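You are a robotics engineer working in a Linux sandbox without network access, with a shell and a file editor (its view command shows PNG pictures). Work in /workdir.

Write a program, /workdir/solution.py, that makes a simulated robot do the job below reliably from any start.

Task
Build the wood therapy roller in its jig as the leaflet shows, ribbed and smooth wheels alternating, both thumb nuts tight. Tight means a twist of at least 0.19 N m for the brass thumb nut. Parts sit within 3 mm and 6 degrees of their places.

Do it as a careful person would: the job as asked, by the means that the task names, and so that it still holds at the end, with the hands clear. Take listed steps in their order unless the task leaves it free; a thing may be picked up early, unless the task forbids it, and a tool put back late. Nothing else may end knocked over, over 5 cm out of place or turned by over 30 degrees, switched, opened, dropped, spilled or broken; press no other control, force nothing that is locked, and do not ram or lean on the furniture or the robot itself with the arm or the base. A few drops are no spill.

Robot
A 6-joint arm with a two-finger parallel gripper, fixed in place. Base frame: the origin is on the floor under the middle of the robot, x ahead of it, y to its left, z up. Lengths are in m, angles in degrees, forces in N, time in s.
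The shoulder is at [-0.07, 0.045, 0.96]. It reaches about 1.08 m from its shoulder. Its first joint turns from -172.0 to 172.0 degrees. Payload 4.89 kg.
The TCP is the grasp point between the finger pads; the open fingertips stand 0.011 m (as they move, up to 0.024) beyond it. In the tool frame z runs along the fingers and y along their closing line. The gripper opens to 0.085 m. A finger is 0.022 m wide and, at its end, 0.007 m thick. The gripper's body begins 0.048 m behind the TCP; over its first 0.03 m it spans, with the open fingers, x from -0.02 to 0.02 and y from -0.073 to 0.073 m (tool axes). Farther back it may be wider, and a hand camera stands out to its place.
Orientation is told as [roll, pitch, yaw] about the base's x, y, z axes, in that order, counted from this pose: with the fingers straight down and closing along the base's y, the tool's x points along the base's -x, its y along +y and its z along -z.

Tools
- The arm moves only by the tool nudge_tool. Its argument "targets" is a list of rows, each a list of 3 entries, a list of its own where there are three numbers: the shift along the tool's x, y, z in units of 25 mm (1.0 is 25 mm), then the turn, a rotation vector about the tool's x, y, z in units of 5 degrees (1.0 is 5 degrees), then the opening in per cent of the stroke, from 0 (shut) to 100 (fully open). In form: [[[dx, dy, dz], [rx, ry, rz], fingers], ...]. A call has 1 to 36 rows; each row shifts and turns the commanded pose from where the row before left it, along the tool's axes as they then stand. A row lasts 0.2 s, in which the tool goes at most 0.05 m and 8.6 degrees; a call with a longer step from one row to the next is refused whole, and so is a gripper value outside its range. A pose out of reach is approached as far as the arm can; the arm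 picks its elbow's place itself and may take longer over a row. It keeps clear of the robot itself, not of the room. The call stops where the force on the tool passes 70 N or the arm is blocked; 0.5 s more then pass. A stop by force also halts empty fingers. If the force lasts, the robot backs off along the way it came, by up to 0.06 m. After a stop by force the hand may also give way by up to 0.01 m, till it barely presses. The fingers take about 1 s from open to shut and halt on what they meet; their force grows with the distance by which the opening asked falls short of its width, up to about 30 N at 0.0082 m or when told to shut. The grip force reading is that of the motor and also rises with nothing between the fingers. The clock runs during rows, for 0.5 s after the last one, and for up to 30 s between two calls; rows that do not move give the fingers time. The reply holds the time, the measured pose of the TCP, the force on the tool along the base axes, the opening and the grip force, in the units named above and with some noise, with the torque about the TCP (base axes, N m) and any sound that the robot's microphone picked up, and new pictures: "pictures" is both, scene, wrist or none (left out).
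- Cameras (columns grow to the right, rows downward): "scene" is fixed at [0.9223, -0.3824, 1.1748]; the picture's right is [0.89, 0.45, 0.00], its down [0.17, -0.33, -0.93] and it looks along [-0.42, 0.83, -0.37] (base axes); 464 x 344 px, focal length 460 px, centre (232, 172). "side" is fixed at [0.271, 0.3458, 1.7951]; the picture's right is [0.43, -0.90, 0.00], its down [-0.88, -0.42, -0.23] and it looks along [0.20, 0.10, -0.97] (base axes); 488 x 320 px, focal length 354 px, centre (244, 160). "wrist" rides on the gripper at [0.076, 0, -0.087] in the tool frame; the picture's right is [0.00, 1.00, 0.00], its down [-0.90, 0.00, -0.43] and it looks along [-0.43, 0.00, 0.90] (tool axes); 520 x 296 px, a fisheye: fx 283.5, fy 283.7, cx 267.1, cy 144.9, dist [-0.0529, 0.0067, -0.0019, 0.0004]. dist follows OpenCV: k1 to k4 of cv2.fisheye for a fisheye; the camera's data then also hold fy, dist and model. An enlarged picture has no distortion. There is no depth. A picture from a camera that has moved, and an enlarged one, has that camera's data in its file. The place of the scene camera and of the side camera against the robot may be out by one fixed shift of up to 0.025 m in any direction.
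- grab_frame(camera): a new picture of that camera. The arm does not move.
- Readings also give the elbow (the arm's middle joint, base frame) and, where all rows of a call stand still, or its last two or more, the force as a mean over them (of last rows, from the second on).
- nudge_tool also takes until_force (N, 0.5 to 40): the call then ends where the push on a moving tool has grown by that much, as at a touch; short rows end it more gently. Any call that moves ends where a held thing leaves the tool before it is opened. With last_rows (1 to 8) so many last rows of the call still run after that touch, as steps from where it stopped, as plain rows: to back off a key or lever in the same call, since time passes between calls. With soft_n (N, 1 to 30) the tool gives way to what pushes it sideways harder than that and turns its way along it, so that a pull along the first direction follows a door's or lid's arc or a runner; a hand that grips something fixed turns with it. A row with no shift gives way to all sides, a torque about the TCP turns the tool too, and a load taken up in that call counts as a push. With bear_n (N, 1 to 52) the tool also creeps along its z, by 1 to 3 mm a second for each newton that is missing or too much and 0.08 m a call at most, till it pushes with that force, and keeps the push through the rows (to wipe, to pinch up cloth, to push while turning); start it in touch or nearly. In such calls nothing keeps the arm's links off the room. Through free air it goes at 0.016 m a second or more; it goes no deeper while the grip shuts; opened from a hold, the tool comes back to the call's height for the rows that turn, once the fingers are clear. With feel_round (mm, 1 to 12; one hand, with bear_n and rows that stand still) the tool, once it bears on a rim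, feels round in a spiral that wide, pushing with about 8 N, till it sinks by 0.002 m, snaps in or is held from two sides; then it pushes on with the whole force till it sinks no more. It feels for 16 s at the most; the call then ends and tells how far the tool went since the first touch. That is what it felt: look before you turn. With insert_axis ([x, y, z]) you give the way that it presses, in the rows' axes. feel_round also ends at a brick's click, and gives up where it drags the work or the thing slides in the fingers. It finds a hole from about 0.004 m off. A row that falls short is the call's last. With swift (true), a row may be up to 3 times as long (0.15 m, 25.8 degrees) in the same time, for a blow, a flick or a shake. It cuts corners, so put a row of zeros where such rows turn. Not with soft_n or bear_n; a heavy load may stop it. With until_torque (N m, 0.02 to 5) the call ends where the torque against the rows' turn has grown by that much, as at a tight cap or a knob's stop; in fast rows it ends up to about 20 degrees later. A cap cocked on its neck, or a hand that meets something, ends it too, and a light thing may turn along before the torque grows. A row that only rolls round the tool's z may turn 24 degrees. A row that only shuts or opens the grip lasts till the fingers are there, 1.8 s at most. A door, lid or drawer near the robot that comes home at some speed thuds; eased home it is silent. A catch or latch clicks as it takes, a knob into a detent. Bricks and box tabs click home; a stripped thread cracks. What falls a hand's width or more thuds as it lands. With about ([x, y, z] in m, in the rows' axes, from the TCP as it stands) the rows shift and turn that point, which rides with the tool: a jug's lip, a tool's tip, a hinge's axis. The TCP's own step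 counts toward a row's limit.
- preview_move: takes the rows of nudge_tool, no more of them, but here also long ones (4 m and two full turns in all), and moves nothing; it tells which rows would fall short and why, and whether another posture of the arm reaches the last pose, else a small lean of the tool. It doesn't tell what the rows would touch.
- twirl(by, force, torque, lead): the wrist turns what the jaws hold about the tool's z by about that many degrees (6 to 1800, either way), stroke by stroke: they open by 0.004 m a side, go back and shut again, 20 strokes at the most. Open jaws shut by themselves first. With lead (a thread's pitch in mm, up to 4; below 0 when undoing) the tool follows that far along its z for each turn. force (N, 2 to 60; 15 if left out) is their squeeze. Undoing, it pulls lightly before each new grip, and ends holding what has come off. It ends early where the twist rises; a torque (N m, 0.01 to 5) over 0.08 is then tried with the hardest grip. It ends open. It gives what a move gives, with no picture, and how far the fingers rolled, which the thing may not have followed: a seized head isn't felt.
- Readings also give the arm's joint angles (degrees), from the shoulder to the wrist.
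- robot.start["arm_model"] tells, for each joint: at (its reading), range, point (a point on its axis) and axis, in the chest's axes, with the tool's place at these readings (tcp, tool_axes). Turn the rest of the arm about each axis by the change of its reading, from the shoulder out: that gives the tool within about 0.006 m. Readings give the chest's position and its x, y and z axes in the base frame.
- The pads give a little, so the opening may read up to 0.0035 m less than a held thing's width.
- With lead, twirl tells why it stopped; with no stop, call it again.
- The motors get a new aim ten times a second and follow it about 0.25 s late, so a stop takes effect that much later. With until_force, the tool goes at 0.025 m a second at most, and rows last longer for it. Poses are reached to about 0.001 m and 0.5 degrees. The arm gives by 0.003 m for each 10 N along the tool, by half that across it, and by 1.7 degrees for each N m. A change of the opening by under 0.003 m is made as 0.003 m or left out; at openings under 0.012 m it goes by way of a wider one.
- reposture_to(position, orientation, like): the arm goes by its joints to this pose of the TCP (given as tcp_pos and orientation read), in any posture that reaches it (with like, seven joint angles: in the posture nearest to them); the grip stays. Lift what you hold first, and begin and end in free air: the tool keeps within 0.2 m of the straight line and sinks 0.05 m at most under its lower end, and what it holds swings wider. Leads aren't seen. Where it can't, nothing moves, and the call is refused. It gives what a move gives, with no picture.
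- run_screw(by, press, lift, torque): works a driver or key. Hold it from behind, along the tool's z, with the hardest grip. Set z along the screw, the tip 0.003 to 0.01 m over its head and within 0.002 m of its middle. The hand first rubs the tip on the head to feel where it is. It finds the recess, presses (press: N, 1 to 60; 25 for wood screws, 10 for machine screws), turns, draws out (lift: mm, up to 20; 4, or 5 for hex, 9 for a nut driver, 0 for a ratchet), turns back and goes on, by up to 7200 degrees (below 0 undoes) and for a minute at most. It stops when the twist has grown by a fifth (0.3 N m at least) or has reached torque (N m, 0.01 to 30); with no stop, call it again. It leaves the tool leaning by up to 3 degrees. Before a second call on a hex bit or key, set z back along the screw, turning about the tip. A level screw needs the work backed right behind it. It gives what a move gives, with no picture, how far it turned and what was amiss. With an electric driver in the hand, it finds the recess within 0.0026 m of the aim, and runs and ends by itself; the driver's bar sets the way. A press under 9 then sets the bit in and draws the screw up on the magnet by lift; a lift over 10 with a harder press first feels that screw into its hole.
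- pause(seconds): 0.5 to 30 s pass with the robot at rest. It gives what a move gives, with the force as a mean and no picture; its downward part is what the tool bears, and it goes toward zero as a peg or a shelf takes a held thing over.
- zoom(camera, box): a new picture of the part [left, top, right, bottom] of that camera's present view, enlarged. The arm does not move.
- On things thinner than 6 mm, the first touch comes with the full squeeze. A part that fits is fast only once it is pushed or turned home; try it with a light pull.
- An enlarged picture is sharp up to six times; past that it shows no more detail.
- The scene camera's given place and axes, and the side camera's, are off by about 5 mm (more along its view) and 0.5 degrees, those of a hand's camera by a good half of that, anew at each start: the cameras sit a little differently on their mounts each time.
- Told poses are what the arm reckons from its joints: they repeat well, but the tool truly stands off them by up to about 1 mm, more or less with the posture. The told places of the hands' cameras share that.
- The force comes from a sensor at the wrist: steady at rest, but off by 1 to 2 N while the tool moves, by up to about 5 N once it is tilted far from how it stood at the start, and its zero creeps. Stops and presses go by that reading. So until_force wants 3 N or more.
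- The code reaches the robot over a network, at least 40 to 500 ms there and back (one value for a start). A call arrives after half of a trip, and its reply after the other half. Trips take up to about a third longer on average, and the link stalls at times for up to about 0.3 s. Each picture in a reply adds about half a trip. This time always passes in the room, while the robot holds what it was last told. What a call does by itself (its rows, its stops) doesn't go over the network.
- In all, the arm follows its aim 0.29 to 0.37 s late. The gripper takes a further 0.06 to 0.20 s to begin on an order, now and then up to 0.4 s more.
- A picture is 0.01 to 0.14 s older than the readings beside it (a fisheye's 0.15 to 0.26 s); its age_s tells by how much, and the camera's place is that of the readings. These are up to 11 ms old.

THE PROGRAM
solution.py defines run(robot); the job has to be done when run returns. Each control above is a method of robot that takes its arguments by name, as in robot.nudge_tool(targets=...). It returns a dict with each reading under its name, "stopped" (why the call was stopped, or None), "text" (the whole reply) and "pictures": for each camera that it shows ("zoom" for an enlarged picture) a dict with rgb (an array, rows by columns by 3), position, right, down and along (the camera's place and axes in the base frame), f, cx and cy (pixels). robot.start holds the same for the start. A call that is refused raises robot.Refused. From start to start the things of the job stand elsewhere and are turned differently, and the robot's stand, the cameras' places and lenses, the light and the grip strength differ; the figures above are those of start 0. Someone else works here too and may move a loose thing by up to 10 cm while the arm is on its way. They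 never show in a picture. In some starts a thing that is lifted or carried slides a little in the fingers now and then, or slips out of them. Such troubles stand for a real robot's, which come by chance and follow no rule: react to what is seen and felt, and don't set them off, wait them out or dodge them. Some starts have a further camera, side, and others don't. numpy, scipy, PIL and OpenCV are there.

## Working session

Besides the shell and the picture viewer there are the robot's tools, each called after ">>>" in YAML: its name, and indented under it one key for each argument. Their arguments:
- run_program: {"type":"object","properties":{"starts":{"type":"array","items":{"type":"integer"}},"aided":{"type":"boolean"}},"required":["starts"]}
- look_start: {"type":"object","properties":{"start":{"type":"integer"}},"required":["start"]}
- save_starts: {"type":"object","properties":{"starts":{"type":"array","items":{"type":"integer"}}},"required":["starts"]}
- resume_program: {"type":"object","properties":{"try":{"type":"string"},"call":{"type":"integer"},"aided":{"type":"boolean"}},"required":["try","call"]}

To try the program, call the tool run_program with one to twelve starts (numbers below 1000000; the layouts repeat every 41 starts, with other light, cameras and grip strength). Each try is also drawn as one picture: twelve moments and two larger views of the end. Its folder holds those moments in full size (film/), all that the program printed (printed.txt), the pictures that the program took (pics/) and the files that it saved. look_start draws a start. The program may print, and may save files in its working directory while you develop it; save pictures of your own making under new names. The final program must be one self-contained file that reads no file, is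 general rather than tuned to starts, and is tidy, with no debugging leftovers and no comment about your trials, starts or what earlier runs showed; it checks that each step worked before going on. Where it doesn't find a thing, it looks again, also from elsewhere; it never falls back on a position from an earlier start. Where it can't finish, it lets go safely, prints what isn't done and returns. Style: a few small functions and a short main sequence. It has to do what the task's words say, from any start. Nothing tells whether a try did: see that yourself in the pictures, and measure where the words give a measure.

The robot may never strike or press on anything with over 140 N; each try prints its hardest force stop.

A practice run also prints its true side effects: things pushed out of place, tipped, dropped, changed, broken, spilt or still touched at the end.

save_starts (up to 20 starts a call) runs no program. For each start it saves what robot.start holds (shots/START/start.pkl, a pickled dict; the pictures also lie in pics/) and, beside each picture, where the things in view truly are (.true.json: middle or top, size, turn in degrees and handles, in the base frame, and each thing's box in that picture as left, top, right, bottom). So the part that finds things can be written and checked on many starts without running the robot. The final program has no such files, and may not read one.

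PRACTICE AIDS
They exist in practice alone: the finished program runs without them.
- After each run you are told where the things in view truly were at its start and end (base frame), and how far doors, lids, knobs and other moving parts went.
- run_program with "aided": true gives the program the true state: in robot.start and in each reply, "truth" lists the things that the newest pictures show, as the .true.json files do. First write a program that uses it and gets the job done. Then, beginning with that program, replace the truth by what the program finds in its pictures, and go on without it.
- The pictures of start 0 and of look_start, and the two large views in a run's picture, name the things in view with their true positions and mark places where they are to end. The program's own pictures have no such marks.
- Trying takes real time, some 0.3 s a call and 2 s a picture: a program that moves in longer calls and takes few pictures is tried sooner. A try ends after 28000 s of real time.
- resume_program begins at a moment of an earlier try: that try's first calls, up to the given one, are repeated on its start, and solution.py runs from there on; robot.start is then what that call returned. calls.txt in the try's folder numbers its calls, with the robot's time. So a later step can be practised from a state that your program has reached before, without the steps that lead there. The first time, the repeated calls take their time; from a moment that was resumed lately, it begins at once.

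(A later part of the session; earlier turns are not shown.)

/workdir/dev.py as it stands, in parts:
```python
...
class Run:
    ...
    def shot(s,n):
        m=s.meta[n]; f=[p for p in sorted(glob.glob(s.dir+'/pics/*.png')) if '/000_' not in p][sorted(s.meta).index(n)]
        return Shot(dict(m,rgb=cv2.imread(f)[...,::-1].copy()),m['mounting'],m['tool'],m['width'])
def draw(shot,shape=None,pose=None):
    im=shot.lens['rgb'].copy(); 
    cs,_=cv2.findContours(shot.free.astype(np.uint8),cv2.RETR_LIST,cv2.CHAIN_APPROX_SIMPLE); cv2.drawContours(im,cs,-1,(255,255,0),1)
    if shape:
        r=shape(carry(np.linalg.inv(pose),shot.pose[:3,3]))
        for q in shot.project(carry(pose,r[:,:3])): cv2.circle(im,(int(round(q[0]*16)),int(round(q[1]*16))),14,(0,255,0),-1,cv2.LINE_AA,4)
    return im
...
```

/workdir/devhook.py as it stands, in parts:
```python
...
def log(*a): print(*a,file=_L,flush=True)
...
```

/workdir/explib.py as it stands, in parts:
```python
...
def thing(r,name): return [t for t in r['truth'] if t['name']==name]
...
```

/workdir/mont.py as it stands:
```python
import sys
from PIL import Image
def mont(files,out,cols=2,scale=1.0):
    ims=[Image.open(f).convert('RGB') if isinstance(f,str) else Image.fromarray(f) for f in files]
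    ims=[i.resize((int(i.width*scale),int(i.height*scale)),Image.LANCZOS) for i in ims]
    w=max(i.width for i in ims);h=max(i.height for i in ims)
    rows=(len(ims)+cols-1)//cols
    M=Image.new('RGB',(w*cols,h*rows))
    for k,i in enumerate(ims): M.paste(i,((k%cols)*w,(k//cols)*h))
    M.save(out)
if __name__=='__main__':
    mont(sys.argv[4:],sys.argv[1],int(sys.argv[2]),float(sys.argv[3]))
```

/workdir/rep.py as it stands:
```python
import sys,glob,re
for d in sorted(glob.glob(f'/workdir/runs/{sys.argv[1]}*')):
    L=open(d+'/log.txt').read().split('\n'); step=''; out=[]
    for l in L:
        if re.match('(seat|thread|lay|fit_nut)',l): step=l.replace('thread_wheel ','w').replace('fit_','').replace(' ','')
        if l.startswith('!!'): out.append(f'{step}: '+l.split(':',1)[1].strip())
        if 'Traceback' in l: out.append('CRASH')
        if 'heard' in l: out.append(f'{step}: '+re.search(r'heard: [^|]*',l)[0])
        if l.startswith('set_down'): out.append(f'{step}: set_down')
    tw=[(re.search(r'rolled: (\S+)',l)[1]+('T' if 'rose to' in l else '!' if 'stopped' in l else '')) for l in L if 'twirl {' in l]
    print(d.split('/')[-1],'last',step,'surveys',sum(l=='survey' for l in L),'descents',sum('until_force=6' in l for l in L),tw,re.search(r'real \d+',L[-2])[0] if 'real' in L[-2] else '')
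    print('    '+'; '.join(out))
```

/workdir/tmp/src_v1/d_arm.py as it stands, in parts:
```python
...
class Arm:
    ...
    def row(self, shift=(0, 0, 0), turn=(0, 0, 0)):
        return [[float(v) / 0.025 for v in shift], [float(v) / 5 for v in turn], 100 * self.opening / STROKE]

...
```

>>> run_program:
  starts: [0,1,3,6,8,9,10,13]
  aided: true

```text
start 0: the program ran to its end; ended at 1029 s after 376 calls; force stops 0; side effects: none; picture: runs/013_start0/film.png
truly, at the start (base frame, m): roller jig middle [0.635, 0.461, 0.751], turned 172.0 degrees; roller frame middle [0.747, 0.26, 0.805], turned 42.0 degrees; side bar middle [0.791, 0.212, 0.751], turned 42.0 degrees; ribbed pale wheel middle [0.37, 0.624, 0.754], turned -45.0 degrees; smooth dark wheel middle [0.265, 0.624, 0.754], turned -45.0 degrees; ribbed pale wheel middle [0.422, 0.781, 0.754], turned -45.0 degrees; smooth dark wheel middle [0.422, 0.677, 0.754], turned -45.0 degrees; ribbed pale wheel middle [0.37, 0.52, 0.754], turned -45.0 degrees; smooth dark wheel middle [0.536, 0.81, 0.75], turned 72.0 degrees; ribbed pale wheel middle [0.317, 0.572, 0.754], turned -45.0 degrees; smooth dark wheel middle [0.37, 0.729, 0.754], turned -45.0 degrees; ribbed pale wheel middle [0.474, 0.624, 0.754], turned -45.0 degrees; smooth dark wheel middle [0.306, 0.685, 0.754], turned 31.0 degrees; ribbed pale wheel middle [0.474, 0.729, 0.754], turned -45.0 degrees; smooth dark wheel middle [0.422, 0.572, 0.754], turned -45.0 degrees; brass thumb nut middle [0.798, 0.143, 0.751], turned -48.0 degrees
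truly, at the end (base frame, m): roller jig middle [0.635, 0.461, 0.751], turned 172.0 degrees; roller frame middle [0.634, 0.461, 0.816], turned 172.0 degrees; side bar middle [0.634, 0.461, 0.857], turned -8.0 degrees; ribbed pale wheel middle [0.609, 0.464, 0.799], turned -118.0 degrees; smooth dark wheel middle [0.609, 0.465, 0.779], turned -50.0 degrees; ribbed pale wheel middle [0.608, 0.465, 0.839], turned -53.0 degrees; smooth dark wheel middle [0.609, 0.465, 0.819], turned -116.0 degrees; ribbed pale wheel middle [0.66, 0.458, 0.779], turned -132.0 degrees; smooth dark wheel middle [0.557, 0.472, 0.839], turned 4.0 degrees; ribbed pale wheel middle [0.557, 0.472, 0.779], turned -113.0 degrees; smooth dark wheel middle [0.66, 0.457, 0.839], turned -45.0 degrees; ribbed pale wheel middle [0.66, 0.457, 0.819], turned -46.0 degrees; smooth dark wheel middle [0.557, 0.472, 0.799], turned -113.0 degrees; ribbed pale wheel middle [0.557, 0.472, 0.819], turned -115.0 degrees; smooth dark wheel middle [0.66, 0.458, 0.799], turned -44.0 degrees; brass thumb nut middle [0.557, 0.473, 0.871], turned -135.0 degrees

start 1: the program ran to its end; ended at 141 s after 80 calls; force stops 0; side effects: none; picture: runs/013_start1/film.png
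truly, at the start (base frame, m): roller jig middle [0.709, 0.357, 0.751], turned -48.0 degrees; roller frame middle [0.885, 0.199, 0.805], turned 37.0 degrees; side bar middle [0.924, 0.147, 0.751], turned 37.0 degrees; ribbed pale wheel middle [0.511, 0.554, 0.754], turned -45.0 degrees; smooth dark wheel middle [0.407, 0.554, 0.754], turned -45.0 degrees; ribbed pale wheel middle [0.564, 0.711, 0.754], turned -45.0 degrees; smooth dark wheel middle [0.658, 0.607, 0.754], turned 149.0 degrees; ribbed pale wheel middle [0.511, 0.449, 0.754], turned -45.0 degrees; smooth dark wheel middle [0.687, 0.726, 0.75], turned 102.0 degrees; ribbed pale wheel middle [0.459, 0.501, 0.754], turned -45.0 degrees; smooth dark wheel middle [0.533, 0.625, 0.754], turned 53.0 degrees; ribbed pale wheel middle [0.616, 0.554, 0.754], turned -45.0 degrees; smooth dark wheel middle [0.448, 0.605, 0.754], turned -157.0 degrees; ribbed pale wheel middle [0.616, 0.658, 0.754], turned -45.0 degrees; smooth dark wheel middle [0.575, 0.496, 0.754], turned 93.0 degrees; brass thumb nut middle [0.926, 0.079, 0.751], turned -53.0 degrees
truly, at the end (base frame, m): roller jig middle [0.709, 0.357, 0.751], turned -49.0 degrees; roller frame middle [0.709, 0.358, 0.816], turned 132.0 degrees; side bar middle [0.924, 0.147, 0.751], turned 37.0 degrees; ribbed pale wheel middle [0.511, 0.554, 0.754], turned -45.0 degrees; smooth dark wheel middle [0.407, 0.554, 0.754], turned -45.0 degrees; ribbed pale wheel middle [0.564, 0.711, 0.754], turned -45.0 degrees; smooth dark wheel middle [0.658, 0.607, 0.754], turned 149.0 degrees; ribbed pale wheel middle [0.511, 0.449, 0.754], turned -45.0 degrees; smooth dark wheel middle [0.687, 0.726, 0.75], turned 102.0 degrees; ribbed pale wheel middle [0.459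, 0.501, 0.754], turned -45.0 degrees; smooth dark wheel middle [0.533, 0.625, 0.754], turned 53.0 degrees; ribbed pale wheel middle [0.616, 0.554, 0.754], turned -45.0 degrees; smooth dark wheel middle [0.448, 0.605, 0.754], turned -157.0 degrees; ribbed pale wheel middle [0.616, 0.658, 0.754], turned -45.0 degrees; smooth dark wheel middle [0.575, 0.496, 0.754], turned 93.0 degrees; brass thumb nut middle [0.926, 0.079, 0.751], turned -53.0 degrees
Stopped, because no frame is to be seen. Not done: the frame in the jig, wheel 1 on rod 1, wheel 1 on rod 2, wheel 1 on rod 3, wheel 2 on rod 1, wheel 2 on rod 2, wheel 2 on rod 3, wheel 3 on rod 1, wheel 3 on rod 2, wheel 3 on rod 3, wheel 4 on rod 1, wheel 4 on rod 2, wheel 4 on rod 3, the side bar, the first thumb nut, the second thumb nut.

start 3: the program ran to its end; ended at 1073 s after 602 calls; force stops 0; side effects: none; picture: runs/013_start3/film.png
truly, at the start (base frame, m): roller jig middle [0.685, 0.466, 0.751], turned 70.0 degrees; roller frame middle [0.878, 0.279, 0.805], turned 53.0 degrees; side bar middle [0.929, 0.24, 0.751], turned 53.0 degrees; ribbed pale wheel middle [0.543, 0.662, 0.754], turned -9.0 degrees; smooth dark wheel middle [0.407, 0.624, 0.754], turned -45.0 degrees; ribbed pale wheel middle [0.57, 0.767, 0.754], turned -51.0 degrees; smooth dark wheel middle [0.7, 0.779, 0.75], turned -112.0 degrees; ribbed pale wheel middle [0.511, 0.52, 0.754], turned -45.0 degrees; smooth dark wheel middle [0.668, 0.677, 0.754], turned -45.0 degrees; ribbed pale wheel middle [0.459, 0.572, 0.754], turned -45.0 degrees; smooth dark wheel middle [0.511, 0.729, 0.754], turned -45.0 degrees; ribbed pale wheel middle [0.616, 0.624, 0.754], turned -45.0 degrees; smooth dark wheel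 middle [0.459, 0.677, 0.754], turned -45.0 degrees; ribbed pale wheel middle [0.616, 0.729, 0.754], turned -45.0 degrees; smooth dark wheel middle [0.564, 0.572, 0.754], turned -45.0 degrees; brass thumb nut middle [0.949, 0.174, 0.751], turned -37.0 degrees
truly, at the end (base frame, m): roller jig middle [0.685, 0.466, 0.751], turned 70.0 degrees; roller frame middle [0.685, 0.466, 0.816], turned 70.0 degrees; side bar middle [0.685, 0.467, 0.857], turned 70.0 degrees; ribbed pale wheel middle [0.694, 0.491, 0.799], turned -2.0 degrees; smooth dark wheel middle [0.694, 0.491, 0.779], turned 30.0 degrees; ribbed pale wheel middle [0.694, 0.491, 0.839], turned -37.0 degrees; smooth dark wheel middle [0.712, 0.539, 0.839], turned -12.0 degrees; ribbed pale wheel middle [0.676, 0.442, 0.779], turned -51.0 degrees; smooth dark wheel middle [0.676, 0.442, 0.839], turned -49.0 degrees; ribbed pale wheel middle [0.712, 0.539, 0.779], turned -40.0 degrees; smooth dark wheel middle [0.694, 0.491, 0.819], turned 35.0 degrees; ribbed pale wheel middle [0.676, 0.441, 0.819], turned 34.0 degrees; smooth dark wheel middle [0.712, 0.539, 0.799], turned 33.0 degrees; ribbed pale wheel middle [0.712, 0.539, 0.819], turned 28.0 degrees; smooth dark wheel middle [0.676, 0.442, 0.799], turned 43.0 degrees; brass thumb nut middle [0.712, 0.539, 0.871], turned -37.0 degrees

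start 6: the program ran to its end; ended at 1122 s after 480 calls; force stops 0; side effects: none; picture: runs/013_start6/film.png
truly, at the start (base frame, m): roller jig middle [0.552, 0.489, 0.751], turned -43.0 degrees; roller frame middle [0.741, 0.316, 0.805], turned 30.0 degrees; side bar middle [0.774, 0.26, 0.751], turned 30.0 degrees; ribbed pale wheel middle [0.344, 0.649, 0.754], turned 86.0 degrees; smooth dark wheel middle [0.233, 0.651, 0.754], turned -43.0 degrees; ribbed pale wheel middle [0.385, 0.812, 0.754], turned -43.0 degrees; smooth dark wheel middle [0.416, 0.729, 0.754], turned 136.0 degrees; ribbed pale wheel middle [0.349, 0.538, 0.754], turned 36.0 degrees; smooth dark wheel middle [0.493, 0.711, 0.754], turned -43.0 degrees; ribbed pale wheel middle [0.287, 0.6, 0.754], turned -43.0 degrees; smooth dark wheel middle [0.33, 0.782, 0.754], turned -24.0 degrees; ribbed pale wheel middle [0.442, 0.657, 0.754], turned -43.0 degrees; smooth dark wheel middle [0.283, 0.705, 0.754], turned -43.0 degrees; ribbed pale wheel middle [0.519, 0.81, 0.75], turned -54.0 degrees; smooth dark wheel middle [0.391, 0.603, 0.754], turned -43.0 degrees; brass thumb nut middle [0.767, 0.191, 0.751], turned -60.0 degrees
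truly, at the end (base frame, m): roller jig middle [0.552, 0.489, 0.751], turned -43.0 degrees; roller frame middle [0.553, 0.488, 0.816], turned 136.0 degrees; side bar middle [0.553, 0.488, 0.857], turned -44.0 degrees; ribbed pale wheel middle [0.534, 0.506, 0.799], turned -11.0 degrees; smooth dark wheel middle [0.533, 0.506, 0.779], turned 91.0 degrees; ribbed pale wheel middle [0.496, 0.542, 0.819], turned 86.0 degrees; smooth dark wheel middle [0.534, 0.506, 0.819], turned 29.0 degrees; ribbed pale wheel middle [0.572, 0.47, 0.779], turned -33.0 degrees; smooth dark wheel middle [0.496, 0.542, 0.839], turned 66.0 degrees; ribbed pale wheel middle [0.496, 0.542, 0.779], turned 26.0 degrees; smooth dark wheel middle [0.571, 0.47, 0.839], turned 173.0 degrees; ribbed pale wheel middle [0.572, 0.47, 0.819], turned -78.0 degrees; smooth dark wheel middle [0.496, 0.542, 0.799], turned -16.0 degrees; ribbed pale wheel middle [0.533, 0.506, 0.839], turned -127.0 degrees; smooth dark wheel middle [0.572, 0.47, 0.799], turned -70.0 degrees; brass thumb nut middle [0.496, 0.542, 0.871], turned 2.0 degrees

start 8: the program ran to its end; ended at 1086 s after 500 calls; force stops 0; side effects: none; picture: runs/013_start8/film.png
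truly, at the start (base frame, m): roller jig middle [0.534, 0.451, 0.751], turned -140.0 degrees; roller frame middle [0.772, 0.294, 0.805], turned 25.0 degrees; side bar middle [0.799, 0.235, 0.751], turned 25.0 degrees; ribbed pale wheel middle [0.37, 0.625, 0.754], turned -45.0 degrees; smooth dark wheel middle [0.255, 0.629, 0.754], turned 39.0 degrees; ribbed pale wheel middle [0.422, 0.782, 0.754], turned -45.0 degrees; smooth dark wheel middle [0.46, 0.716, 0.754], turned 162.0 degrees; ribbed pale wheel middle [0.37, 0.52, 0.754], turned -45.0 degrees; smooth dark wheel middle [0.527, 0.677, 0.754], turned -45.0 degrees; ribbed pale wheel middle [0.317, 0.572, 0.754], turned -45.0 degrees; smooth dark wheel middle [0.37, 0.729, 0.754], turned -45.0 degrees; ribbed pale wheel middle [0.551, 0.603, 0.75], turned 135.0 degrees; smooth dark wheel middle [0.317, 0.677, 0.754], turned -45.0 degrees; ribbed pale wheel middle [0.543, 0.791, 0.75], turned -140.0 degrees; smooth dark wheel middle [0.422, 0.572, 0.754], turned -45.0 degrees; brass thumb nut middle [0.787, 0.167, 0.751], turned -65.0 degrees
truly, at the end (base frame, m): roller jig middle [0.534, 0.451, 0.751], turned -140.0 degrees; roller frame middle [0.534, 0.451, 0.816], turned -141.0 degrees; side bar middle [0.534, 0.451, 0.857], turned 39.0 degrees; ribbed pale wheel middle [0.514, 0.435, 0.839], turned -74.0 degrees; smooth dark wheel middle [0.514, 0.435, 0.779], turned 72.0 degrees; ribbed pale wheel middle [0.554, 0.467, 0.819], turned -6.0 degrees; smooth dark wheel middle [0.555, 0.467, 0.839], turned 147.0 degrees; ribbed pale wheel middle [0.555, 0.468, 0.779], turned -76.0 degrees; smooth dark wheel middle [0.474, 0.402, 0.839], turned -11.0 degrees; ribbed pale wheel middle [0.474,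 0.402, 0.779], turned -68.0 degrees; smooth dark wheel middle [0.514, 0.434, 0.819], turned -133.0 degrees; ribbed pale wheel middle [0.514, 0.435, 0.799], turned 40.0 degrees; smooth dark wheel middle [0.474, 0.402, 0.799], turned -134.0 degrees; ribbed pale wheel middle [0.474, 0.402, 0.819], turned -67.0 degrees; smooth dark wheel middle [0.554, 0.467, 0.799], turned -143.0 degrees; brass thumb nut middle [0.594, 0.5, 0.872], turned -48.0 degrees

start 9: the program ran to its end; ended at 951 s after 445 calls; force stops 0; side effects: none; picture: runs/013_start9/film.png
truly, at the start (base frame, m): roller jig middle [0.61, 0.506, 0.751], turned 14.0 degrees; roller frame middle [0.747, 0.307, 0.805], turned 44.0 degrees; side bar middle [0.792, 0.26, 0.751], turned 44.0 degrees; ribbed pale wheel middle [0.405, 0.66, 0.754], turned -45.0 degrees; smooth dark wheel middle [0.301, 0.66, 0.754], turned -45.0 degrees; ribbed pale wheel middle [0.457, 0.817, 0.754], turned -45.0 degrees; smooth dark wheel middle [0.457, 0.712, 0.754], turned -45.0 degrees; ribbed pale wheel middle [0.405, 0.555, 0.754], turned -45.0 degrees; smooth dark wheel middle [0.562, 0.712, 0.754], turned -45.0 degrees; ribbed pale wheel middle [0.353, 0.607, 0.754], turned -45.0 degrees; smooth dark wheel middle [0.405, 0.764, 0.754], turned -45.0 degrees; ribbed pale wheel middle [0.51, 0.66, 0.754], turned -45.0 degrees; smooth dark wheel middle [0.353, 0.712, 0.754], turned -45.0 degrees; ribbed pale wheel middle [0.51, 0.764, 0.754], turned -45.0 degrees; smooth dark wheel middle [0.457, 0.607, 0.754], turned -45.0 degrees; brass thumb nut middle [0.802, 0.192, 0.751], turned -46.0 degrees
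truly, at the end (base frame, m): roller jig middle [0.61, 0.506, 0.751], turned 14.0 degrees; roller frame middle [0.609, 0.506, 0.816], turned -167.0 degrees; side bar middle [0.609, 0.506, 0.857], turned 14.0 degrees; ribbed pale wheel middle [0.584, 0.5, 0.799], turned -95.0 degrees; smooth dark wheel middle [0.584, 0.5, 0.779], turned -41.0 degrees; ribbed pale wheel middle [0.584, 0.5, 0.839], turned -103.0 degrees; smooth dark wheel middle [0.584, 0.5, 0.819], turned -94.0 degrees; ribbed pale wheel middle [0.634, 0.512, 0.779], turned -98.0 degrees; smooth dark wheel middle [0.533, 0.488, 0.839], turned -36.0 degrees; ribbed pale wheel middle [0.533, 0.487, 0.779], turned -94.0 degrees; smooth dark wheel middle [0.634, 0.513, 0.839], turned -23.0 degrees; ribbed pale wheel middle [0.634, 0.512, 0.819], turned -22.0 degrees; smooth dark wheel middle [0.533, 0.488, 0.799], turned -22.0 degrees; ribbed pale wheel middle [0.533, 0.488, 0.819], turned -94.0 degrees; smooth dark wheel middle [0.634, 0.513, 0.799], turned -9.0 degrees; brass thumb nut middle [0.533, 0.488, 0.871], turned -92.0 degrees

start 10: the program ran to its end; ended at 1275 s after 486 calls; force stops 0; side effects: none; picture: runs/013_start10/film.png
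truly, at the start (base frame, m): roller jig middle [0.737, 0.468, 0.751], turned -124.0 degrees; roller frame middle [0.894, 0.318, 0.805], turned 15.0 degrees; side bar middle [0.911, 0.255, 0.751], turned 15.0 degrees; ribbed pale wheel middle [0.51, 0.626, 0.754], turned -46.0 degrees; smooth dark wheel middle [0.385, 0.634, 0.754], turned 43.0 degrees; ribbed pale wheel middle [0.564, 0.783, 0.754], turned -46.0 degrees; smooth dark wheel middle [0.563, 0.678, 0.754], turned -46.0 degrees; ribbed pale wheel middle [0.51, 0.522, 0.754], turned -46.0 degrees; smooth dark wheel middle [0.667, 0.77, 0.75], turned 126.0 degrees; ribbed pale wheel middle [0.458, 0.574, 0.754], turned -46.0 degrees; smooth dark wheel middle [0.511, 0.731, 0.754], turned -46.0 degrees; ribbed pale wheel middle [0.633, 0.62, 0.754], turned 22.0 degrees; smooth dark wheel middle [0.469, 0.68, 0.754], turned -31.0 degrees; ribbed pale wheel middle [0.616, 0.73, 0.754], turned -46.0 degrees; smooth dark wheel middle [0.562, 0.574, 0.754], turned -46.0 degrees; brass thumb nut middle [0.888, 0.19, 0.751], turned -75.0 degrees
truly, at the end (base frame, m): roller jig middle [0.737, 0.468, 0.751], turned -124.0 degrees; roller frame middle [0.736, 0.468, 0.816], turned -125.0 degrees; side bar middle [0.736, 0.467, 0.857], turned 55.0 degrees; ribbed pale wheel middle [0.721, 0.447, 0.799], turned -68.0 degrees; smooth dark wheel middle [0.722, 0.447, 0.779], turned 59.0 degrees; ribbed pale wheel middle [0.722, 0.446, 0.839], turned -51.0 degrees; smooth dark wheel middle [0.722, 0.446, 0.819], turned -35.0 degrees; ribbed pale wheel middle [0.751, 0.489, 0.779], turned -72.0 degrees; smooth dark wheel middle [0.692, 0.404, 0.839], turned 129.0 degrees; ribbed pale wheel middle [0.692, 0.405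, 0.779], turned -65.0 degrees; smooth dark wheel middle [0.751, 0.489, 0.839], turned -52.0 degrees; ribbed pale wheel middle [0.751, 0.489, 0.819], turned -62.0 degrees; smooth dark wheel middle [0.692, 0.404, 0.799], turned -37.0 degrees; ribbed pale wheel middle [0.692, 0.404, 0.819], turned -63.0 degrees; smooth dark wheel middle [0.752, 0.489, 0.799], turned 25.0 degrees; brass thumb nut middle [0.781, 0.532, 0.872], turned -14.0 degrees

start 13: the program ran to its end; ended at 712 s after 442 calls; force stops 0; side effects: none; picture: runs/013_start13/film.png
truly, at the start (base frame, m): roller jig middle [0.734, 0.468, 0.751], turned -159.0 degrees; roller frame middle [0.872, 0.33, 0.805], turned 32.0 degrees; side bar middle [0.907, 0.275, 0.751], turned 32.0 degrees; ribbed pale wheel middle [0.476, 0.66, 0.754], turned -45.0 degrees; smooth dark wheel middle [0.371, 0.66, 0.754], turned -45.0 degrees; ribbed pale wheel middle [0.537, 0.827, 0.754], turned 126.0 degrees; smooth dark wheel middle [0.528, 0.712, 0.754], turned -45.0 degrees; ribbed pale wheel middle [0.476, 0.555, 0.754], turned -45.0 degrees; smooth dark wheel middle [0.632, 0.725, 0.754], turned 12.0 degrees; ribbed pale wheel middle [0.424, 0.607, 0.754], turned -45.0 degrees; smooth dark wheel middle [0.476, 0.764, 0.754], turned -45.0 degrees; ribbed pale wheel middle [0.581, 0.66, 0.754], turned -45.0 degrees; smooth dark wheel middle [0.424, 0.712, 0.754], turned -45.0 degrees; ribbed pale wheel middle [0.581, 0.764, 0.754], turned -45.0 degrees; smooth dark wheel middle [0.528, 0.607, 0.754], turned -45.0 degrees; brass thumb nut middle [0.903, 0.206, 0.751], turned -58.0 degrees
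truly, at the end (base frame, m): roller jig middle [0.734, 0.468, 0.751], turned -159.0 degrees; roller frame middle [0.733, 0.468, 0.816], turned -159.0 degrees; side bar middle [0.907, 0.275, 0.751], turned 32.0 degrees; ribbed pale wheel middle [0.709, 0.458, 0.799], turned -84.0 degrees; smooth dark wheel middle [0.709, 0.458, 0.779], turned -26.0 degrees; ribbed pale wheel middle [0.709, 0.459, 0.839], turned 21.0 degrees; smooth dark wheel middle [0.709, 0.459, 0.819], turned -81.0 degrees; ribbed pale wheel middle [0.757, 0.478, 0.779], turned -109.0 degrees; smooth dark wheel middle [0.689, 0.636, 0.76], turned -135.0 degrees; ribbed pale wheel middle [0.661, 0.44, 0.779], turned -90.0 degrees; smooth dark wheel middle [0.757, 0.478, 0.839], turned -5.0 degrees; ribbed pale wheel middle [0.757, 0.478, 0.819], turned -6.0 degrees; smooth dark wheel middle [0.66, 0.44, 0.799], turned -11.0 degrees; ribbed pale wheel middle [0.66, 0.439, 0.819], turned -42.0 degrees; smooth dark wheel middle [0.757, 0.478, 0.799], turned -10.0 degrees; brass thumb nut middle [0.903, 0.206, 0.751], turned -58.0 degrees
Stopped, because no smooth wheel is to be seen. Not done: wheel 4 on rod 3, the side bar, the first thumb nut, the second thumb nut.
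```

```bash
cd /workdir; python rep.py 013
```

```text
013_start0 last nut3 surveys 2 descents 18 ['1020.0', '900.0', '307.0T', '1010.0', '900.0', '657.0', '9.0T'] real 2105
    w33: set_down
013_start1 last seat_frame surveys 6 descents 0 [] real 121
    seat_frame: it slipped out of the fingers; seat_frame: no frame is to be seen
013_start10 last nut3 surveys 4 descents 20 ['1080.0', '900.0', '859.0', '691.0T', '1080.0', '900.0', '900.0', '777.0T'] real 2642
    w32: set_down; w33: set_down; nut3: set_down
013_start13 last w33 surveys 12 descents 12 [] real 641
    w23: set_down; w32: set_down; w33: the fingers missed the smooth wheel; w33: no smooth wheel is to be seen
013_start3 last nut3 surveys 5 descents 26 ['1100.0', '900.0', '202.0T', '1090.0', '900.0', '562.0T'] real 2075
    w32: the ribbed wheel does not go into its place; w32: set_down; w33: the hand met something beside the smooth wheel; w33: set_down; nut0: set_down
013_start6 last nut3 surveys 3 descents 26 ['980.0', '900.0', '303.0T', '1150.0', '900.0', '525.0T'] real 2144
    w01: the hand met something beside the ribbed wheel; w31: the smooth wheel does not go into its place; w31: set_down; w32: the hand met something beside the ribbed wheel; w32: set_down
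013_start8 last nut3 surveys 5 descents 22 ['1060.0', '900.0', '226.0T', '1060.0', '900.0', '618.0T'] real 2135
    w12: the ribbed wheel has been moved; w23: the hand met something beside the ribbed wheel; w23: set_down; nut0: it slipped out of the fingers
013_start9 last nut3 surveys 1 descents 27 ['1030.0', '900.0', '276.0T', '1030.0', '900.0', '672.0T'] real 2136
    w13: it slipped out of the fingers; w32: the ribbed wheel does not go into its place; w32: set_down
```

```bash
cd /workdir; cat > lg.sh <<'E'
#!/bin/bash
# lg.sh run pattern before after
grep -m${5:-1} -B$3 -A$4 "$2" runs/$1/log.txt | sed 's/stopped in row \([0-9]*\): the force.*/STOP\1/; s/stopped in row.*the held thing.*/LEFT/; s/ until_force=/ uf/; s/_shape//; s/measure_held/mh/; s/  */ /g; s/ pale wheel//; s/ dark wheel//' | cut -c1-170
E
chmod +x lg.sh; ./lg.sh 013_start1 slipped 14 3; echo; ./lg.sh 013_start13 "fingers missed" 22 2; echo;  ./lg.sh 013_start6 "met something" 7 0 2; echo; ./lg.sh 013_start8 "met something" 7 0;  ./lg.sh 013_start3 "met something" 7 0
```

```text
 #15 t34 rows25 g100 -> [867.6 223.1 960.5] [0.1, 0.1, -52.2] w85.2 F[0.1, -0.1, 0.0] 
 fit match frame [16] [884.8 198.7 744.7 y37.3 t0.1] q0.69 step [-1.1 1.3 3.7] true roller frame d=[-0.2 -0.3] dz=0.7 yaw37 tilt0
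 fit match frame [16] [884.9 198.7 744.5 y-142.8 t0.1] q0.58 step [ 1.1 -1.2 3.5] true roller frame d=[-0.1 -0.3] dz=0.5 yaw37 tilt0
 #17 t36 rows5 g87 -> [884.9 198.1 891.1] [0.2, 0.1, -52.6] w74.4 F[0.1, 0.0, 0.3] 
 fit match frame [18] [885.0 198.8 745.0 y37.2 t0.1] q0.72 step [ 0.2 -0.1 0.3] true roller frame d=[ 0. -0.2] dz=1.0 yaw37 tilt0
 fit match frame [18] [885.1 198.8 745.0 y-142.8 t0.1] q0.60 step [-0.3 0.1 0.3] true roller frame d=[ 0.1 -0.2] dz=1.0 yaw37 tilt0
 fit grasp frame [16, 18] [884.9 198.8 744.9 y37.2 t0.1] q0.68 step [ 0.1 -0. 0.2] true roller frame d=[-0.1 -0.2] dz=0.9 yaw37 tilt0
 #19 t39 rows6 g87 uf5 -> [884.9 198.8 856.9] [-0.1, -0.4, -53.1] w74.4 F[0.2, -0.4, 0.0] 
 #20 t40 rows4 g87 uf5 -> [885. 198.7 841.4] [0.2, 0.1, -52.6] w74.4 F[0.0, 0.0, 0.6] 
 #21 t42 rows1 g0 -> [884.8 198.6 841.6] [0.2, 0.1, -52.6] w60.0 F[-1.3, 0.4, 2.0] 
 fit mh frame [22] [884.4 198.7 744.9 y37.3 t0.0] q0.73 step [-0.5 0.1 -0. ] true roller frame d=[-0.6 -0.3] dz=0.9 yaw37 tilt0
 #23 t44 rows5 g0 -> [885. 198.8 871.4] [0.2, 0.1, -52.6] w60.0 F[0.2, 0.1, -2.4] 
 #24 t46 rows4 g0 -> [885.3 198.9 919.5] [-0.1, 0.3, -52.6] w60.0 F[0.4, -0.3, -2.6] 
 #25 t50 rows18 g0 -> [709.8 357.5 889. ] [-0.4, -0.3, 41.4] w9.6 F[-0.1, -0.7, 0.6] LEFT
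!! FAILED in seat_frame : it slipped out of the fingers
recover
 #26 t52 rows1 g27 -> [709.7 358. 888.8] [0.0, 0.2, 41.4] w22.8 F[0.1, 0.0, -0.2] 
 #27 t53 rows2 g27 -> [709.5 358.1 920.5] [0.0, 0.2, 41.4] w22.8 F[0.1, 0.0, -0.4] 

thread_wheel 3 3
 candidates [(632, 724)]
 #359 t584 rows9 g100 -> [619.1 708.1 919.8] [0.0, -0.2, 51.5] w85.3 F[0.5, -0.3, 0.0] 
 fit match smooth [360] [632.0 724.5 743.0 y0.0 t0.0] q0.00 step [0. 0. 0.] true smooth d=[-58. 85.5] dz=10.0 yaw144 tilt143
 fit match smooth [360] [668.0 760.0 743.6 y0.0 t0.0] q0.06 step [ 0. -0.5 0.6] true smooth d=[-22. 121.] dz=10.6 yaw144 tilt143
survey
 #361 t588 rows13 g100 -> [ 332.1 468.4 1081.3] [-0.1, 0.4, 60.1] w85.3 F[0.5, -0.2, -0.2] 
 #363 t592 rows8 g100 -> [ 528.3 519.8 1080.9] [0.1, -0.1, 48.2] w85.3 F[-0.3, -0.2, 0.1] 
 #365 t595 rows9 g100 -> [ 526.7 270.1 1079.7] [0.3, -0.1, 30.0] w85.3 F[0.2, 0.2, -0.1] 
 #367 t598 rows7 g100 -> [ 706.5 209.2 1080. ] [-0.5, 0.1, 18.1] w85.3 F[0.1, -0.2, -0.2] 
 candidates [(692, 636)]
 #372 t603 rows14 g100 -> [689.9 634. 921.9] [0.0, -0.1, 44.7] w85.3 F[0.0, -0.3, -0.3] 
 fit match smooth [373] [690.9 638.4 747.4 y-0.0 t0.0] q0.69 step [-1.1 2.4 4.4] true smooth d=[ 0.9 -0.6] dz=14.4 yaw144 tilt143
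 fit match smooth [373] [691.1 639.2 745.3 y0.0 t0.0] q0.52 step [-0.9 0. 2.3] true smooth d=[1.1 0.2] dz=12.3 yaw144 tilt143
 ribbing 0.018
 #376 t606 rows6 g67 -> [691.1 638.3 823.6] [0.0, -0.1, 45.6] w57.1 F[0.0, -0.1, 0.6] 
 fit match smooth [377] [690.1 637.8 749.0 y-0.0 t0.0] q0.56 step [-0.8 -0.5 1.5] true smooth d=[ 0.1 -1.2] dz=16.0 yaw144 tilt143
 fit match smooth [377] [690.2 637.8 749.0 y-0.0 t0.0] q0.56 step [0. 0.2 1.6] true smooth d=[ 0.2 -1.2] dz=16.0 yaw144 tilt143
 fit grasp smooth [373, 377] [690.7 638.3 748.0 y0.0 t0.0] q0.65 step [-0.2 -0.1 0.6] true smooth d=[ 0.7 -0.7] dz=15.0 yaw144 tilt143
 #378 t610 rows6 g67 uf5 -> [690.2 638.4 788.8] [0.0, -0.1, 45.6] w57.1 F[0.3, -0.2, 0.2] 
 #379 t611 rows4 g67 uf5 -> [691. 638. 774.] [0.0, -0.1, 45.1] w57.1 F[0.1, -0.4, 0.3] 
 #380 t613 rows1 g0 -> [691.6 637.8 776.2] [-0.1, -0.3, 45.1] w20.0 F[1.3, -1.5, 3.8] 
!! FAILED in thread_wheel : the fingers missed the smooth wheel
recover
 #381 t615 rows1 g39 -> [691.7 637.8 776.2] [0.0, -0.2, 45.1] w32.8 F[0.2, -0.5, -0.2] 

 ribbing 0.245
 #38 t75 rows8 g67 -> [349.7 537.4 819.5] [0.1, 0.1, 51.9] w57.1 F[-0.3, 0.0, 0.0] 
 fit match bore [39] [349.1 537.9 743.9 y0.0 t0.0] q1.00 step [-0.5 -0.1 0.4] true ribbed d=[ 0.1 -0.1] dz=-0.1 yaw36 tilt0
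 fit match bore [39] [349.1 537.9 743.9 y0.0 t0.0] q1.00 step [-0.1 -0.1 0.4] true ribbed d=[ 0.1 -0.1] dz=-0.1 yaw36 tilt0
 fit grasp bore [37, 39] [349.5 538.3 742.9 y0.0 t0.0] q1.00 step [-0. 0.2 -0.6] true ribbed d=[0.5 0.3] dz=-1.1 yaw36 tilt0
 #40 t78 rows6 g67 uf5 -> [349.6 538.5 783.9] [0.1, 0.1, 51.4] w57.1 F[0.1, 0.5, -0.5] 
 #41 t79 rows4 g67 uf5 -> [349.3 538.4 771.7] [0.0, 0.1, 51.9] w57.1 F[-0.2, 0.3, 0.8] STOP4
!! FAILED in thread_wheel : the hand met something beside the ribbed wheel
--
 #312 t519 rows9 g100 -> [ 486.1 332.8 1079.2] [0.2, 0.0, 38.3] w84.8 F[0.3, 1.0, -0.4] 
 #314 t521 rows7 g100 -> [ 671.5 297. 1079.3] [0.3, 0.1, 25.9] w84.8 F[-0.2, 0.8, -0.2] 
 #317 t527 rows20 g67 -> [519.8 808.2 814.8] [-0.4, -5.8, 60.6] w56.8 F[0.4, 0.2, 0.1] 
 fit match bore [318] [518.9 809.4 740.0 y0.0 t0.0] q1.00 step [ 0.3 -0.1 -1.2] true ribbed d=[-0.1 -0.6] dz=-0.0 yaw-54 tilt0
 fit match bore [318] [518.9 809.4 740.1 y0.0 t0.0] q1.00 step [ 0.3 0.6 -1.1] true ribbed d=[-0.1 -0.6] dz=0.1 yaw-54 tilt0
 fit grasp bore [305, 318] [519.5 811.0 737.4 y-0.0 t0.0] q1.00 step [ 0.9 1.5 -3.8] true ribbed d=[0.5 1. ] dz=-2.6 yaw-54 tilt0
 #319 t530 rows6 g67 uf5 -> [519.3 811. 778.7] [-0.3, -6.2, 60.5] w56.8 F[0.0, 0.6, 0.1] STOP6
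!! FAILED in thread_wheel : the hand met something beside the ribbed wheel

 #231 t364 rows9 g100 -> [ 485. 332.6 1080.5] [0.0, 0.3, 38.0] w85.2 F[0.2, -0.9, -0.4] 
 #233 t367 rows7 g100 -> [ 671.5 298.4 1080.1] [0.1, -0.1, 25.9] w85.2 F[-0.7, -1.2, -0.9] 
 #236 t372 rows20 g67 -> [542.8 790.2 813.4] [-0.1, -6.0, 58.7] w57.2 F[-0.3, -0.7, -0.8] 
 fit match bore [237] [542.9 792.0 736.9 y-0.0 t0.0] q1.00 step [ 0.1 0.7 -1.4] true ribbed d=[-0.1 1. ] dz=-3.1 yaw-140 tilt0
 fit match bore [237] [542.9 791.9 737.0 y-0.0 t0.0] q1.00 step [ 0.5 0.6 -1.4] true ribbed d=[-0.1 0.9] dz=-3.0 yaw-140 tilt0
 fit grasp bore [224, 237] [543.0 791.8 737.0 y-0.0 t0.0] q1.00 step [ 0.2 0.6 -1.4] true ribbed d=[-0. 0.8] dz=-3.0 yaw-140 tilt0
 #238 t374 rows6 g67 uf5 -> [541.7 791.1 788.2] [-0.1, -6.0, 58.7] w57.2 F[0.1, -1.5, -0.5] STOP5
!! FAILED in thread_wheel : the hand met something beside the ribbed wheel
 #382 t471 rows7 g100 -> [ 671.6 297.9 1081. ] [-0.1, -0.2, 26.2] w84.8 F[0.0, 0.9, 0.9] 
 #385 t476 rows18 g67 -> [700.8 777.3 813.7] [0.1, -23.9, 60.5] w56.8 F[0.5, 1.0, -0.4] 
 fit match smooth [386] [699.9 779.6 738.1 y0.0 t0.0] q0.90 step [-1.1 -0.4 0.1] true smooth d=[-0.1 0.6] dz=-1.9 yaw-112 tilt0
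 fit match smooth [386] [696.2 774.2 741.1 y-0.0 t0.0] q0.25 step [-0.8 0.5 3.1] true smooth d=[-3.8 -4.8] dz=1.1 yaw-112 tilt0
 fit grasp smooth [370, 386] [701.5 781.0 736.6 y0.0 t0.0] q0.71 step [ 0.5 0.9 -1.4] true smooth d=[1.5 2. ] dz=-3.4 yaw-112 tilt0
 #387 t478 rows6 g67 uf5 -> [700.9 779. 778. ] [0.1, -23.9, 60.5] w56.8 F[0.4, 1.1, -0.8] 
 #388 t480 rows4 g67 uf5 -> [700.9 779.3 769.1] [-0.1, -24.1, 60.5] w56.8 F[0.3, 0.4, -0.1] STOP4
!! FAILED in thread_wheel : the hand met something beside the smooth wheel
```

```bash
cd /workdir; for s in 3 6 9; do grep -B90 -m1 "does not go" runs/013_start$s/log.txt | awk '/jig_in_place/{b=""} {b=b"\n"$0} END{print b}' | grep -v "rows2" | sed 's/stopped in row \([0-9]*\): the force.*/STOP\1/; s/ until_force=/ uf/; s/_shape//; s/measure_held/mh/; s/  */ /g; s/ pale wheel//; s/ dark wheel//' | head -12 | cut -c1-150; done
```

```text
 fit jig_in_place jig [268] [684.6 465.8 740.1 y70.2 t0.0] q0.44 step [-0.3 -0.1 0.1] true roller jig d=[-0.4 -0.2] dz=0.1 yaw70 tilt0
 fit mh bore [269] [692.7 489.5 884.5 y71.0 t0.0] q0.73 step [-0. 0.2 0.8] true ribbed d=[0.7 3.5] dz=-5.5 yaw-37 tilt0
 fit mh bore [269] [692.7 489.4 884.5 y71.0 t0.0] q0.73 step [-0. 0.2 4.8] true ribbed d=[0.7 3.4] dz=-5.5 yaw-37 tilt0
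 fit mh bore [269] [692.7 489.5 884.5 y71.0 t0.0] q0.73 step [-0. 0.2 -3.2] true ribbed d=[0.7 3.5] dz=-5.5 yaw-37 tilt0
 #270 t366 rows4 g0 uf5 -> [692.7 489. 894.4] [-0.1, -0.1, 71.1] w41.6 F[0.2, 0.9, 0.0] 
 #271 t367 rows7 g0 uf6 -> [692.6 488.7 885.4] [-0.1, -0.1, 71.1] w41.6 F[0.4, 1.3, 1.6] STOP3
 fit mh bore [273] [693.0 490.1 861.5 y71.0 t0.0] q0.73 step [-0. 0.1 -0. ] true ribbed d=[1. 3.1] dz=-5.5 yaw-37 tilt0
 fit mh bore [273] [693.0 490.1 861.5 y71.0 t0.0] q0.73 step [-0. 0.1 4. ] true ribbed d=[1. 3.1] dz=-5.5 yaw-37 tilt0
 fit mh bore [273] [693.1 490.1 861.5 y71.0 t0.0] q0.71 step [-0. 0.1 -4. ] true ribbed d=[1.1 3.1] dz=-5.5 yaw-37 tilt0
 #275 t371 rows7 g0 uf6 -> [692.5 488.8 885.5] [-0.1, -0.1, 71.2] w41.6 F[0.5, 0.8, 1.9] STOP3
 fit mh bore [277] [692.3 489.2 861.6 y71.0 t0.0] q0.71 step [-0. 0. 0.1] true ribbed d=[0.3 3.2] dz=-5.4 yaw-37 tilt0

 fit jig_in_place jig [228] [552.1 488.5 740.1 y137.0 t0.0] q0.50 step [-0.3 0.2 0.1] true roller jig d=[ 0.1 -0.5] dz=0.1 yaw-43 tilt0
 fit mh smooth [229] [572.8 472.6 879.4 y-42.1 t0.0] q0.78 step [ 0. 0.9 -4. ] true smooth d=[-0.2 -1.4] dz=3.4 yaw-114 tilt10
 fit mh smooth [229] [572.8 472.6 879.4 y-42.1 t0.0] q0.81 step [ 0. 0.9 -0.1] true smooth d=[-0.2 -1.4] dz=3.4 yaw-114 tilt10
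 fit mh smooth [229] [572.1 471.9 885.6 y-42.1 t0.0] q0.34 step [ 0. -0.1 -1.9] true smooth d=[-0.9 -2.1] dz=9.6 yaw-114 tilt10
 #230 t403 rows4 g0 uf5 -> [572.2 471.6 898.9] [0.1, 0.0, -43.0] w41.7 F[0.5, 0.7, -0.2] 
 #231 t405 rows7 g0 uf6 -> [572.3 471.8 881.7] [0.3, 0.0, -43.0] w41.7 F[0.5, 0.5, -0.1] STOP4
 fit mh smooth [233] [571.3 471.4 854.5 y-42.6 t0.0] q0.86 step [ 0. -0.1 0. ] true smooth d=[-0.7 -0.6] dz=3.5 yaw-115 tilt9
 fit mh smooth [233] [571.3 471.4 854.5 y-42.6 t0.0] q0.83 step [ 0. -0.1 4. ] true smooth d=[-0.7 -0.6] dz=3.5 yaw-115 tilt9
 fit mh smooth [233] [571.3 471.4 854.5 y-42.6 t0.0] q0.86 step [ 0. -0.1 -4. ] true smooth d=[-0.7 -0.6] dz=3.5 yaw-115 tilt9
 #234 t408 rows4 g0 uf5 -> [572.6 471.6 899. ] [0.1, 0.0, -42.5] w41.7 F[0.3, 0.1, -0.8] 
 #235 t410 rows7 g0 uf6 -> [572.5 472.1 880.7] [0.3, 0.0, -42.5] w41.7 F[0.6, 1.1, -2.3] STOP4

 fit jig_in_place jig [263] [608.9 506.0 739.9 y14.1 t0.0] q0.41 step [-0.6 -0.1 -0.1] true roller jig d=[-1.1 -0. ] dz=-0.1 yaw14 tilt0
 fit mh bore [264] [586.6 501.6 882.2 y14.5 t0.8] q1.00 step [ 0. 0. -0.1] true ribbed d=[-2.4 -0.4] dz=2.2 yaw-105 tilt1
 fit mh bore [264] [586.6 501.6 882.3 y14.5 t0.8] q1.00 step [0. 0.1 4. ] true ribbed d=[-2.4 -0.4] dz=2.3 yaw-105 tilt1
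 fit mh bore [264] [586.7 501.6 882.2 y14.5 t0.8] q1.00 step [ 0. -0. -4.1] true ribbed d=[-2.3 -0.4] dz=2.2 yaw-105 tilt1
 #265 t380 rows4 g0 uf5 -> [586.3 501. 893.3] [0.1, 0.3, 14.4] w43.5 F[0.3, -0.5, -0.1] 
 #266 t382 rows7 g0 uf6 -> [586.5 501.2 880.5] [-0.3, 0.0, 14.4] w42.0 F[0.5, -0.8, -0.2] STOP4
 fit mh bore [268] [585.4 501.0 858.0 y14.5 t0.7] q0.62 step [0. 0. 0.1] true ribbed d=[-0.6 -0. ] dz=4.0 yaw-93 tilt9
 fit mh bore [268] [585.4 501.0 858.0 y14.5 t0.7] q0.62 step [0. 0. 4.1] true ribbed d=[-0.6 -0. ] dz=4.0 yaw-93 tilt9
 fit mh bore [268] [585.4 501.0 858.0 y14.5 t0.7] q0.62 step [ 0. 0. -3.9] true ribbed d=[-0.6 -0. ] dz=4.0 yaw-93 tilt9
 #270 t386 rows7 g0 uf6 -> [585.9 501. 878.2] [0.1, 0.2, 14.0] w42.0 F[-0.2, -0.5, 0.3] STOP4
 fit mh bore [272] [584.9 500.9 855.7 y14.1 t0.3] q0.62 step [ 0. -0. -0.] true ribbed d=[-0.1 -0.1] dz=4.7 yaw-94 tilt9
```

```bash
cd /workdir; ./lg.sh 013_start3 "bore_shape .269." 16 0 | head -12; echo; ./lg.sh 013_start9 "bore_shape .264." 16 0 | head -12; grep -n "632, 72\|true smooth" runs/013_start13/log.txt | sed -n '1,3p' | cut -c1-200; python - <<'E'
from dev import *
R=Run('013_start13'); last=None
for f in R.fits:
    c=[t for t in f['truth'] if 'smooth' in t['name'] and norm(np.array(t['centre'][:2])-[.65,.69])<0.07]
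    k=[(t['centre'],t['tilt']) for t in c]
    if k and k!=last: print(f['n'],f['who'],k); last=k
ims=[draw(Run(r).shot(n)) for r,n in (('013_start13',373),('013_start13',377),('013_start6',37),('013_start6',39),('013_start6',305),('013_start6',318),('013_start8',224),('013_start8',237),('013_start3',386))]
mont(ims,'tmp/a.png',3,0.8)
E
```

```text
 #248 t348 rows11 g100 -> [557.7 751.8 921.2] [0.1, -0.1, 56.6] w85.2 F[0.7, 0.6, 0.6] 
 fit match bore [249] [569.6 766.8 743.1 y-0.0 t0.0] q1.00 step [ 0.6 -1.2 0.1] true ribbed d=[-0.4 -0.2] dz=-0.9 yaw-51 tilt0
 fit match bore [249] [569.6 766.8 743.2 y-0.0 t0.0] q1.00 step [ 0.2 -0. 0.2] true ribbed d=[-0.4 -0.2] dz=-0.8 yaw-51 tilt0
 ribbing 0.131
 #255 t350 rows6 g67 -> [568.9 765.7 818. ] [0.1, -0.1, 56.3] w57.2 F[0.1, 0.9, 0.8] 
 fit match bore [256] [569.2 766.1 742.5 y-0.0 t0.0] q1.00 step [-0.4 -0.8 -0.6] true ribbed d=[-0.8 -0.9] dz=-1.5 yaw-51 tilt0
 fit match bore [256] [569.2 766.1 742.5 y0.0 t0.0] q1.00 step [ 0.4 0.4 -0.6] true ribbed d=[-0.8 -0.9] dz=-1.5 yaw-51 tilt0
 fit grasp bore [249, 256] [570.8 768.6 737.5 y-0.0 t0.0] q1.00 step [ 1.2 1.8 -5.6] true ribbed d=[0.8 1.6] dz=-6.5 yaw-51 tilt0
 #257 t353 rows6 g67 uf5 -> [570.8 768.9 778.5] [0.1, -0.1, 56.3] w57.2 F[0.4, 0.6, 1.2] 
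 #258 t354 rows4 g67 uf5 -> [570.9 768.8 763.4] [0.0, 0.3, 56.3] w57.2 F[0.4, -0.4, 2.5] 
 #259 t357 rows1 g0 -> [571.1 768.8 766.1] [0.0, 0.0, 56.6] w41.6 F[-0.3, 0.0, 6.9] 
 fit mh bore [260] [571.3 769.0 737.8 y56.4 t0.0] q0.62 step [ 0.6 -0.1 0.2] true ribbed d=[2.3 3. ] dz=-6.2 yaw-51 tilt0

 #247 t363 rows11 g100 -> [448.5 800.2 918.4] [-0.3, 0.2, 64.1] w85.2 F[0.5, -0.4, 0.3] 
 fit match bore [248] [457.5 815.9 744.0 y-0.0 t0.0] q1.00 step [ 1. -1.6 1. ] true ribbed d=[ 0.5 -1.1] dz=-0.0 yaw-45 tilt0
 fit match bore [248] [457.5 815.9 744.1 y0.0 t0.0] q1.00 step [-0.2 -0.4 1.1] true ribbed d=[ 0.5 -1.1] dz=0.1 yaw-45 tilt0
 ribbing 0.139
 #252 t366 rows8 g67 -> [458.1 816.4 820.3] [0.3, -0.4, 73.9] w57.1 F[0.4, 0.0, 0.3] 
 fit match bore [253] [457.4 816.4 743.8 y-0.0 t0.0] q1.00 step [-0.1 0.4 -0.2] true ribbed d=[ 0.4 -0.6] dz=-0.2 yaw-45 tilt0
 fit match bore [253] [457.4 816.4 743.8 y0.0 t0.0] q1.00 step [ 0.3 0. -0.2] true ribbed d=[ 0.4 -0.6] dz=-0.2 yaw-45 tilt0
 fit grasp bore [248, 253] [457.2 815.3 745.7 y-0.0 t0.0] q1.00 step [-0.3 -0.6 1.7] true ribbed d=[ 0.2 -1.7] dz=1.7 yaw-45 tilt0
 #254 t368 rows6 g67 uf5 -> [456.8 815.2 786.4] [0.0, 0.2, 73.9] w57.1 F[0.2, -0.1, 0.4] 
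 #255 t370 rows4 g67 uf5 -> [457. 815.5 771.9] [0.0, 0.2, 73.9] w57.1 F[0.1, 0.0, 0.2] 
 #256 t372 rows1 g0 -> [457. 815.5 772.1] [-0.1, 0.2, 73.9] w43.5 F[-0.3, -0.4, 2.8] 
 fit mh bore [257] [456.7 814.3 745.7 y74.1 t0.7] q1.00 step [-1.1 -0. -0.2] true ribbed d=[-0.3 -2.7] dz=1.7 yaw-45 tilt0
68:   candidates [(371, 658), (527, 606), (424, 711), (528, 711), (476, 764), (632, 724)]
70:  fit match smooth_shape [59] [371.3 659.3 743.9 y0.0 t0.0] q1.00 step [0.3 0.8 0.9] true smooth dark wheel d=[ 0.3 -0.7] dz=-0.1 yaw-45 tilt0
71:  fit match smooth_shape [59] [371.3 659.3 743.9 y-0.0 t0.0] q1.00 step [ 0.3 -0.8  0.9] true smooth dark wheel d=[ 0.3 -0.7] dz=-0.1 yaw-45 tilt0
[2, 4, 6, 8, 10, 12, 14] find_jig [([0.632, 0.725, 0.754], 0)]
[325] measure_held [([0.629, 0.723, 0.754], 0)]
[335] match [([0.69, 0.639, 0.758], 143)]
[385] jig_in_place [([0.689, 0.636, 0.76], 90)]
```

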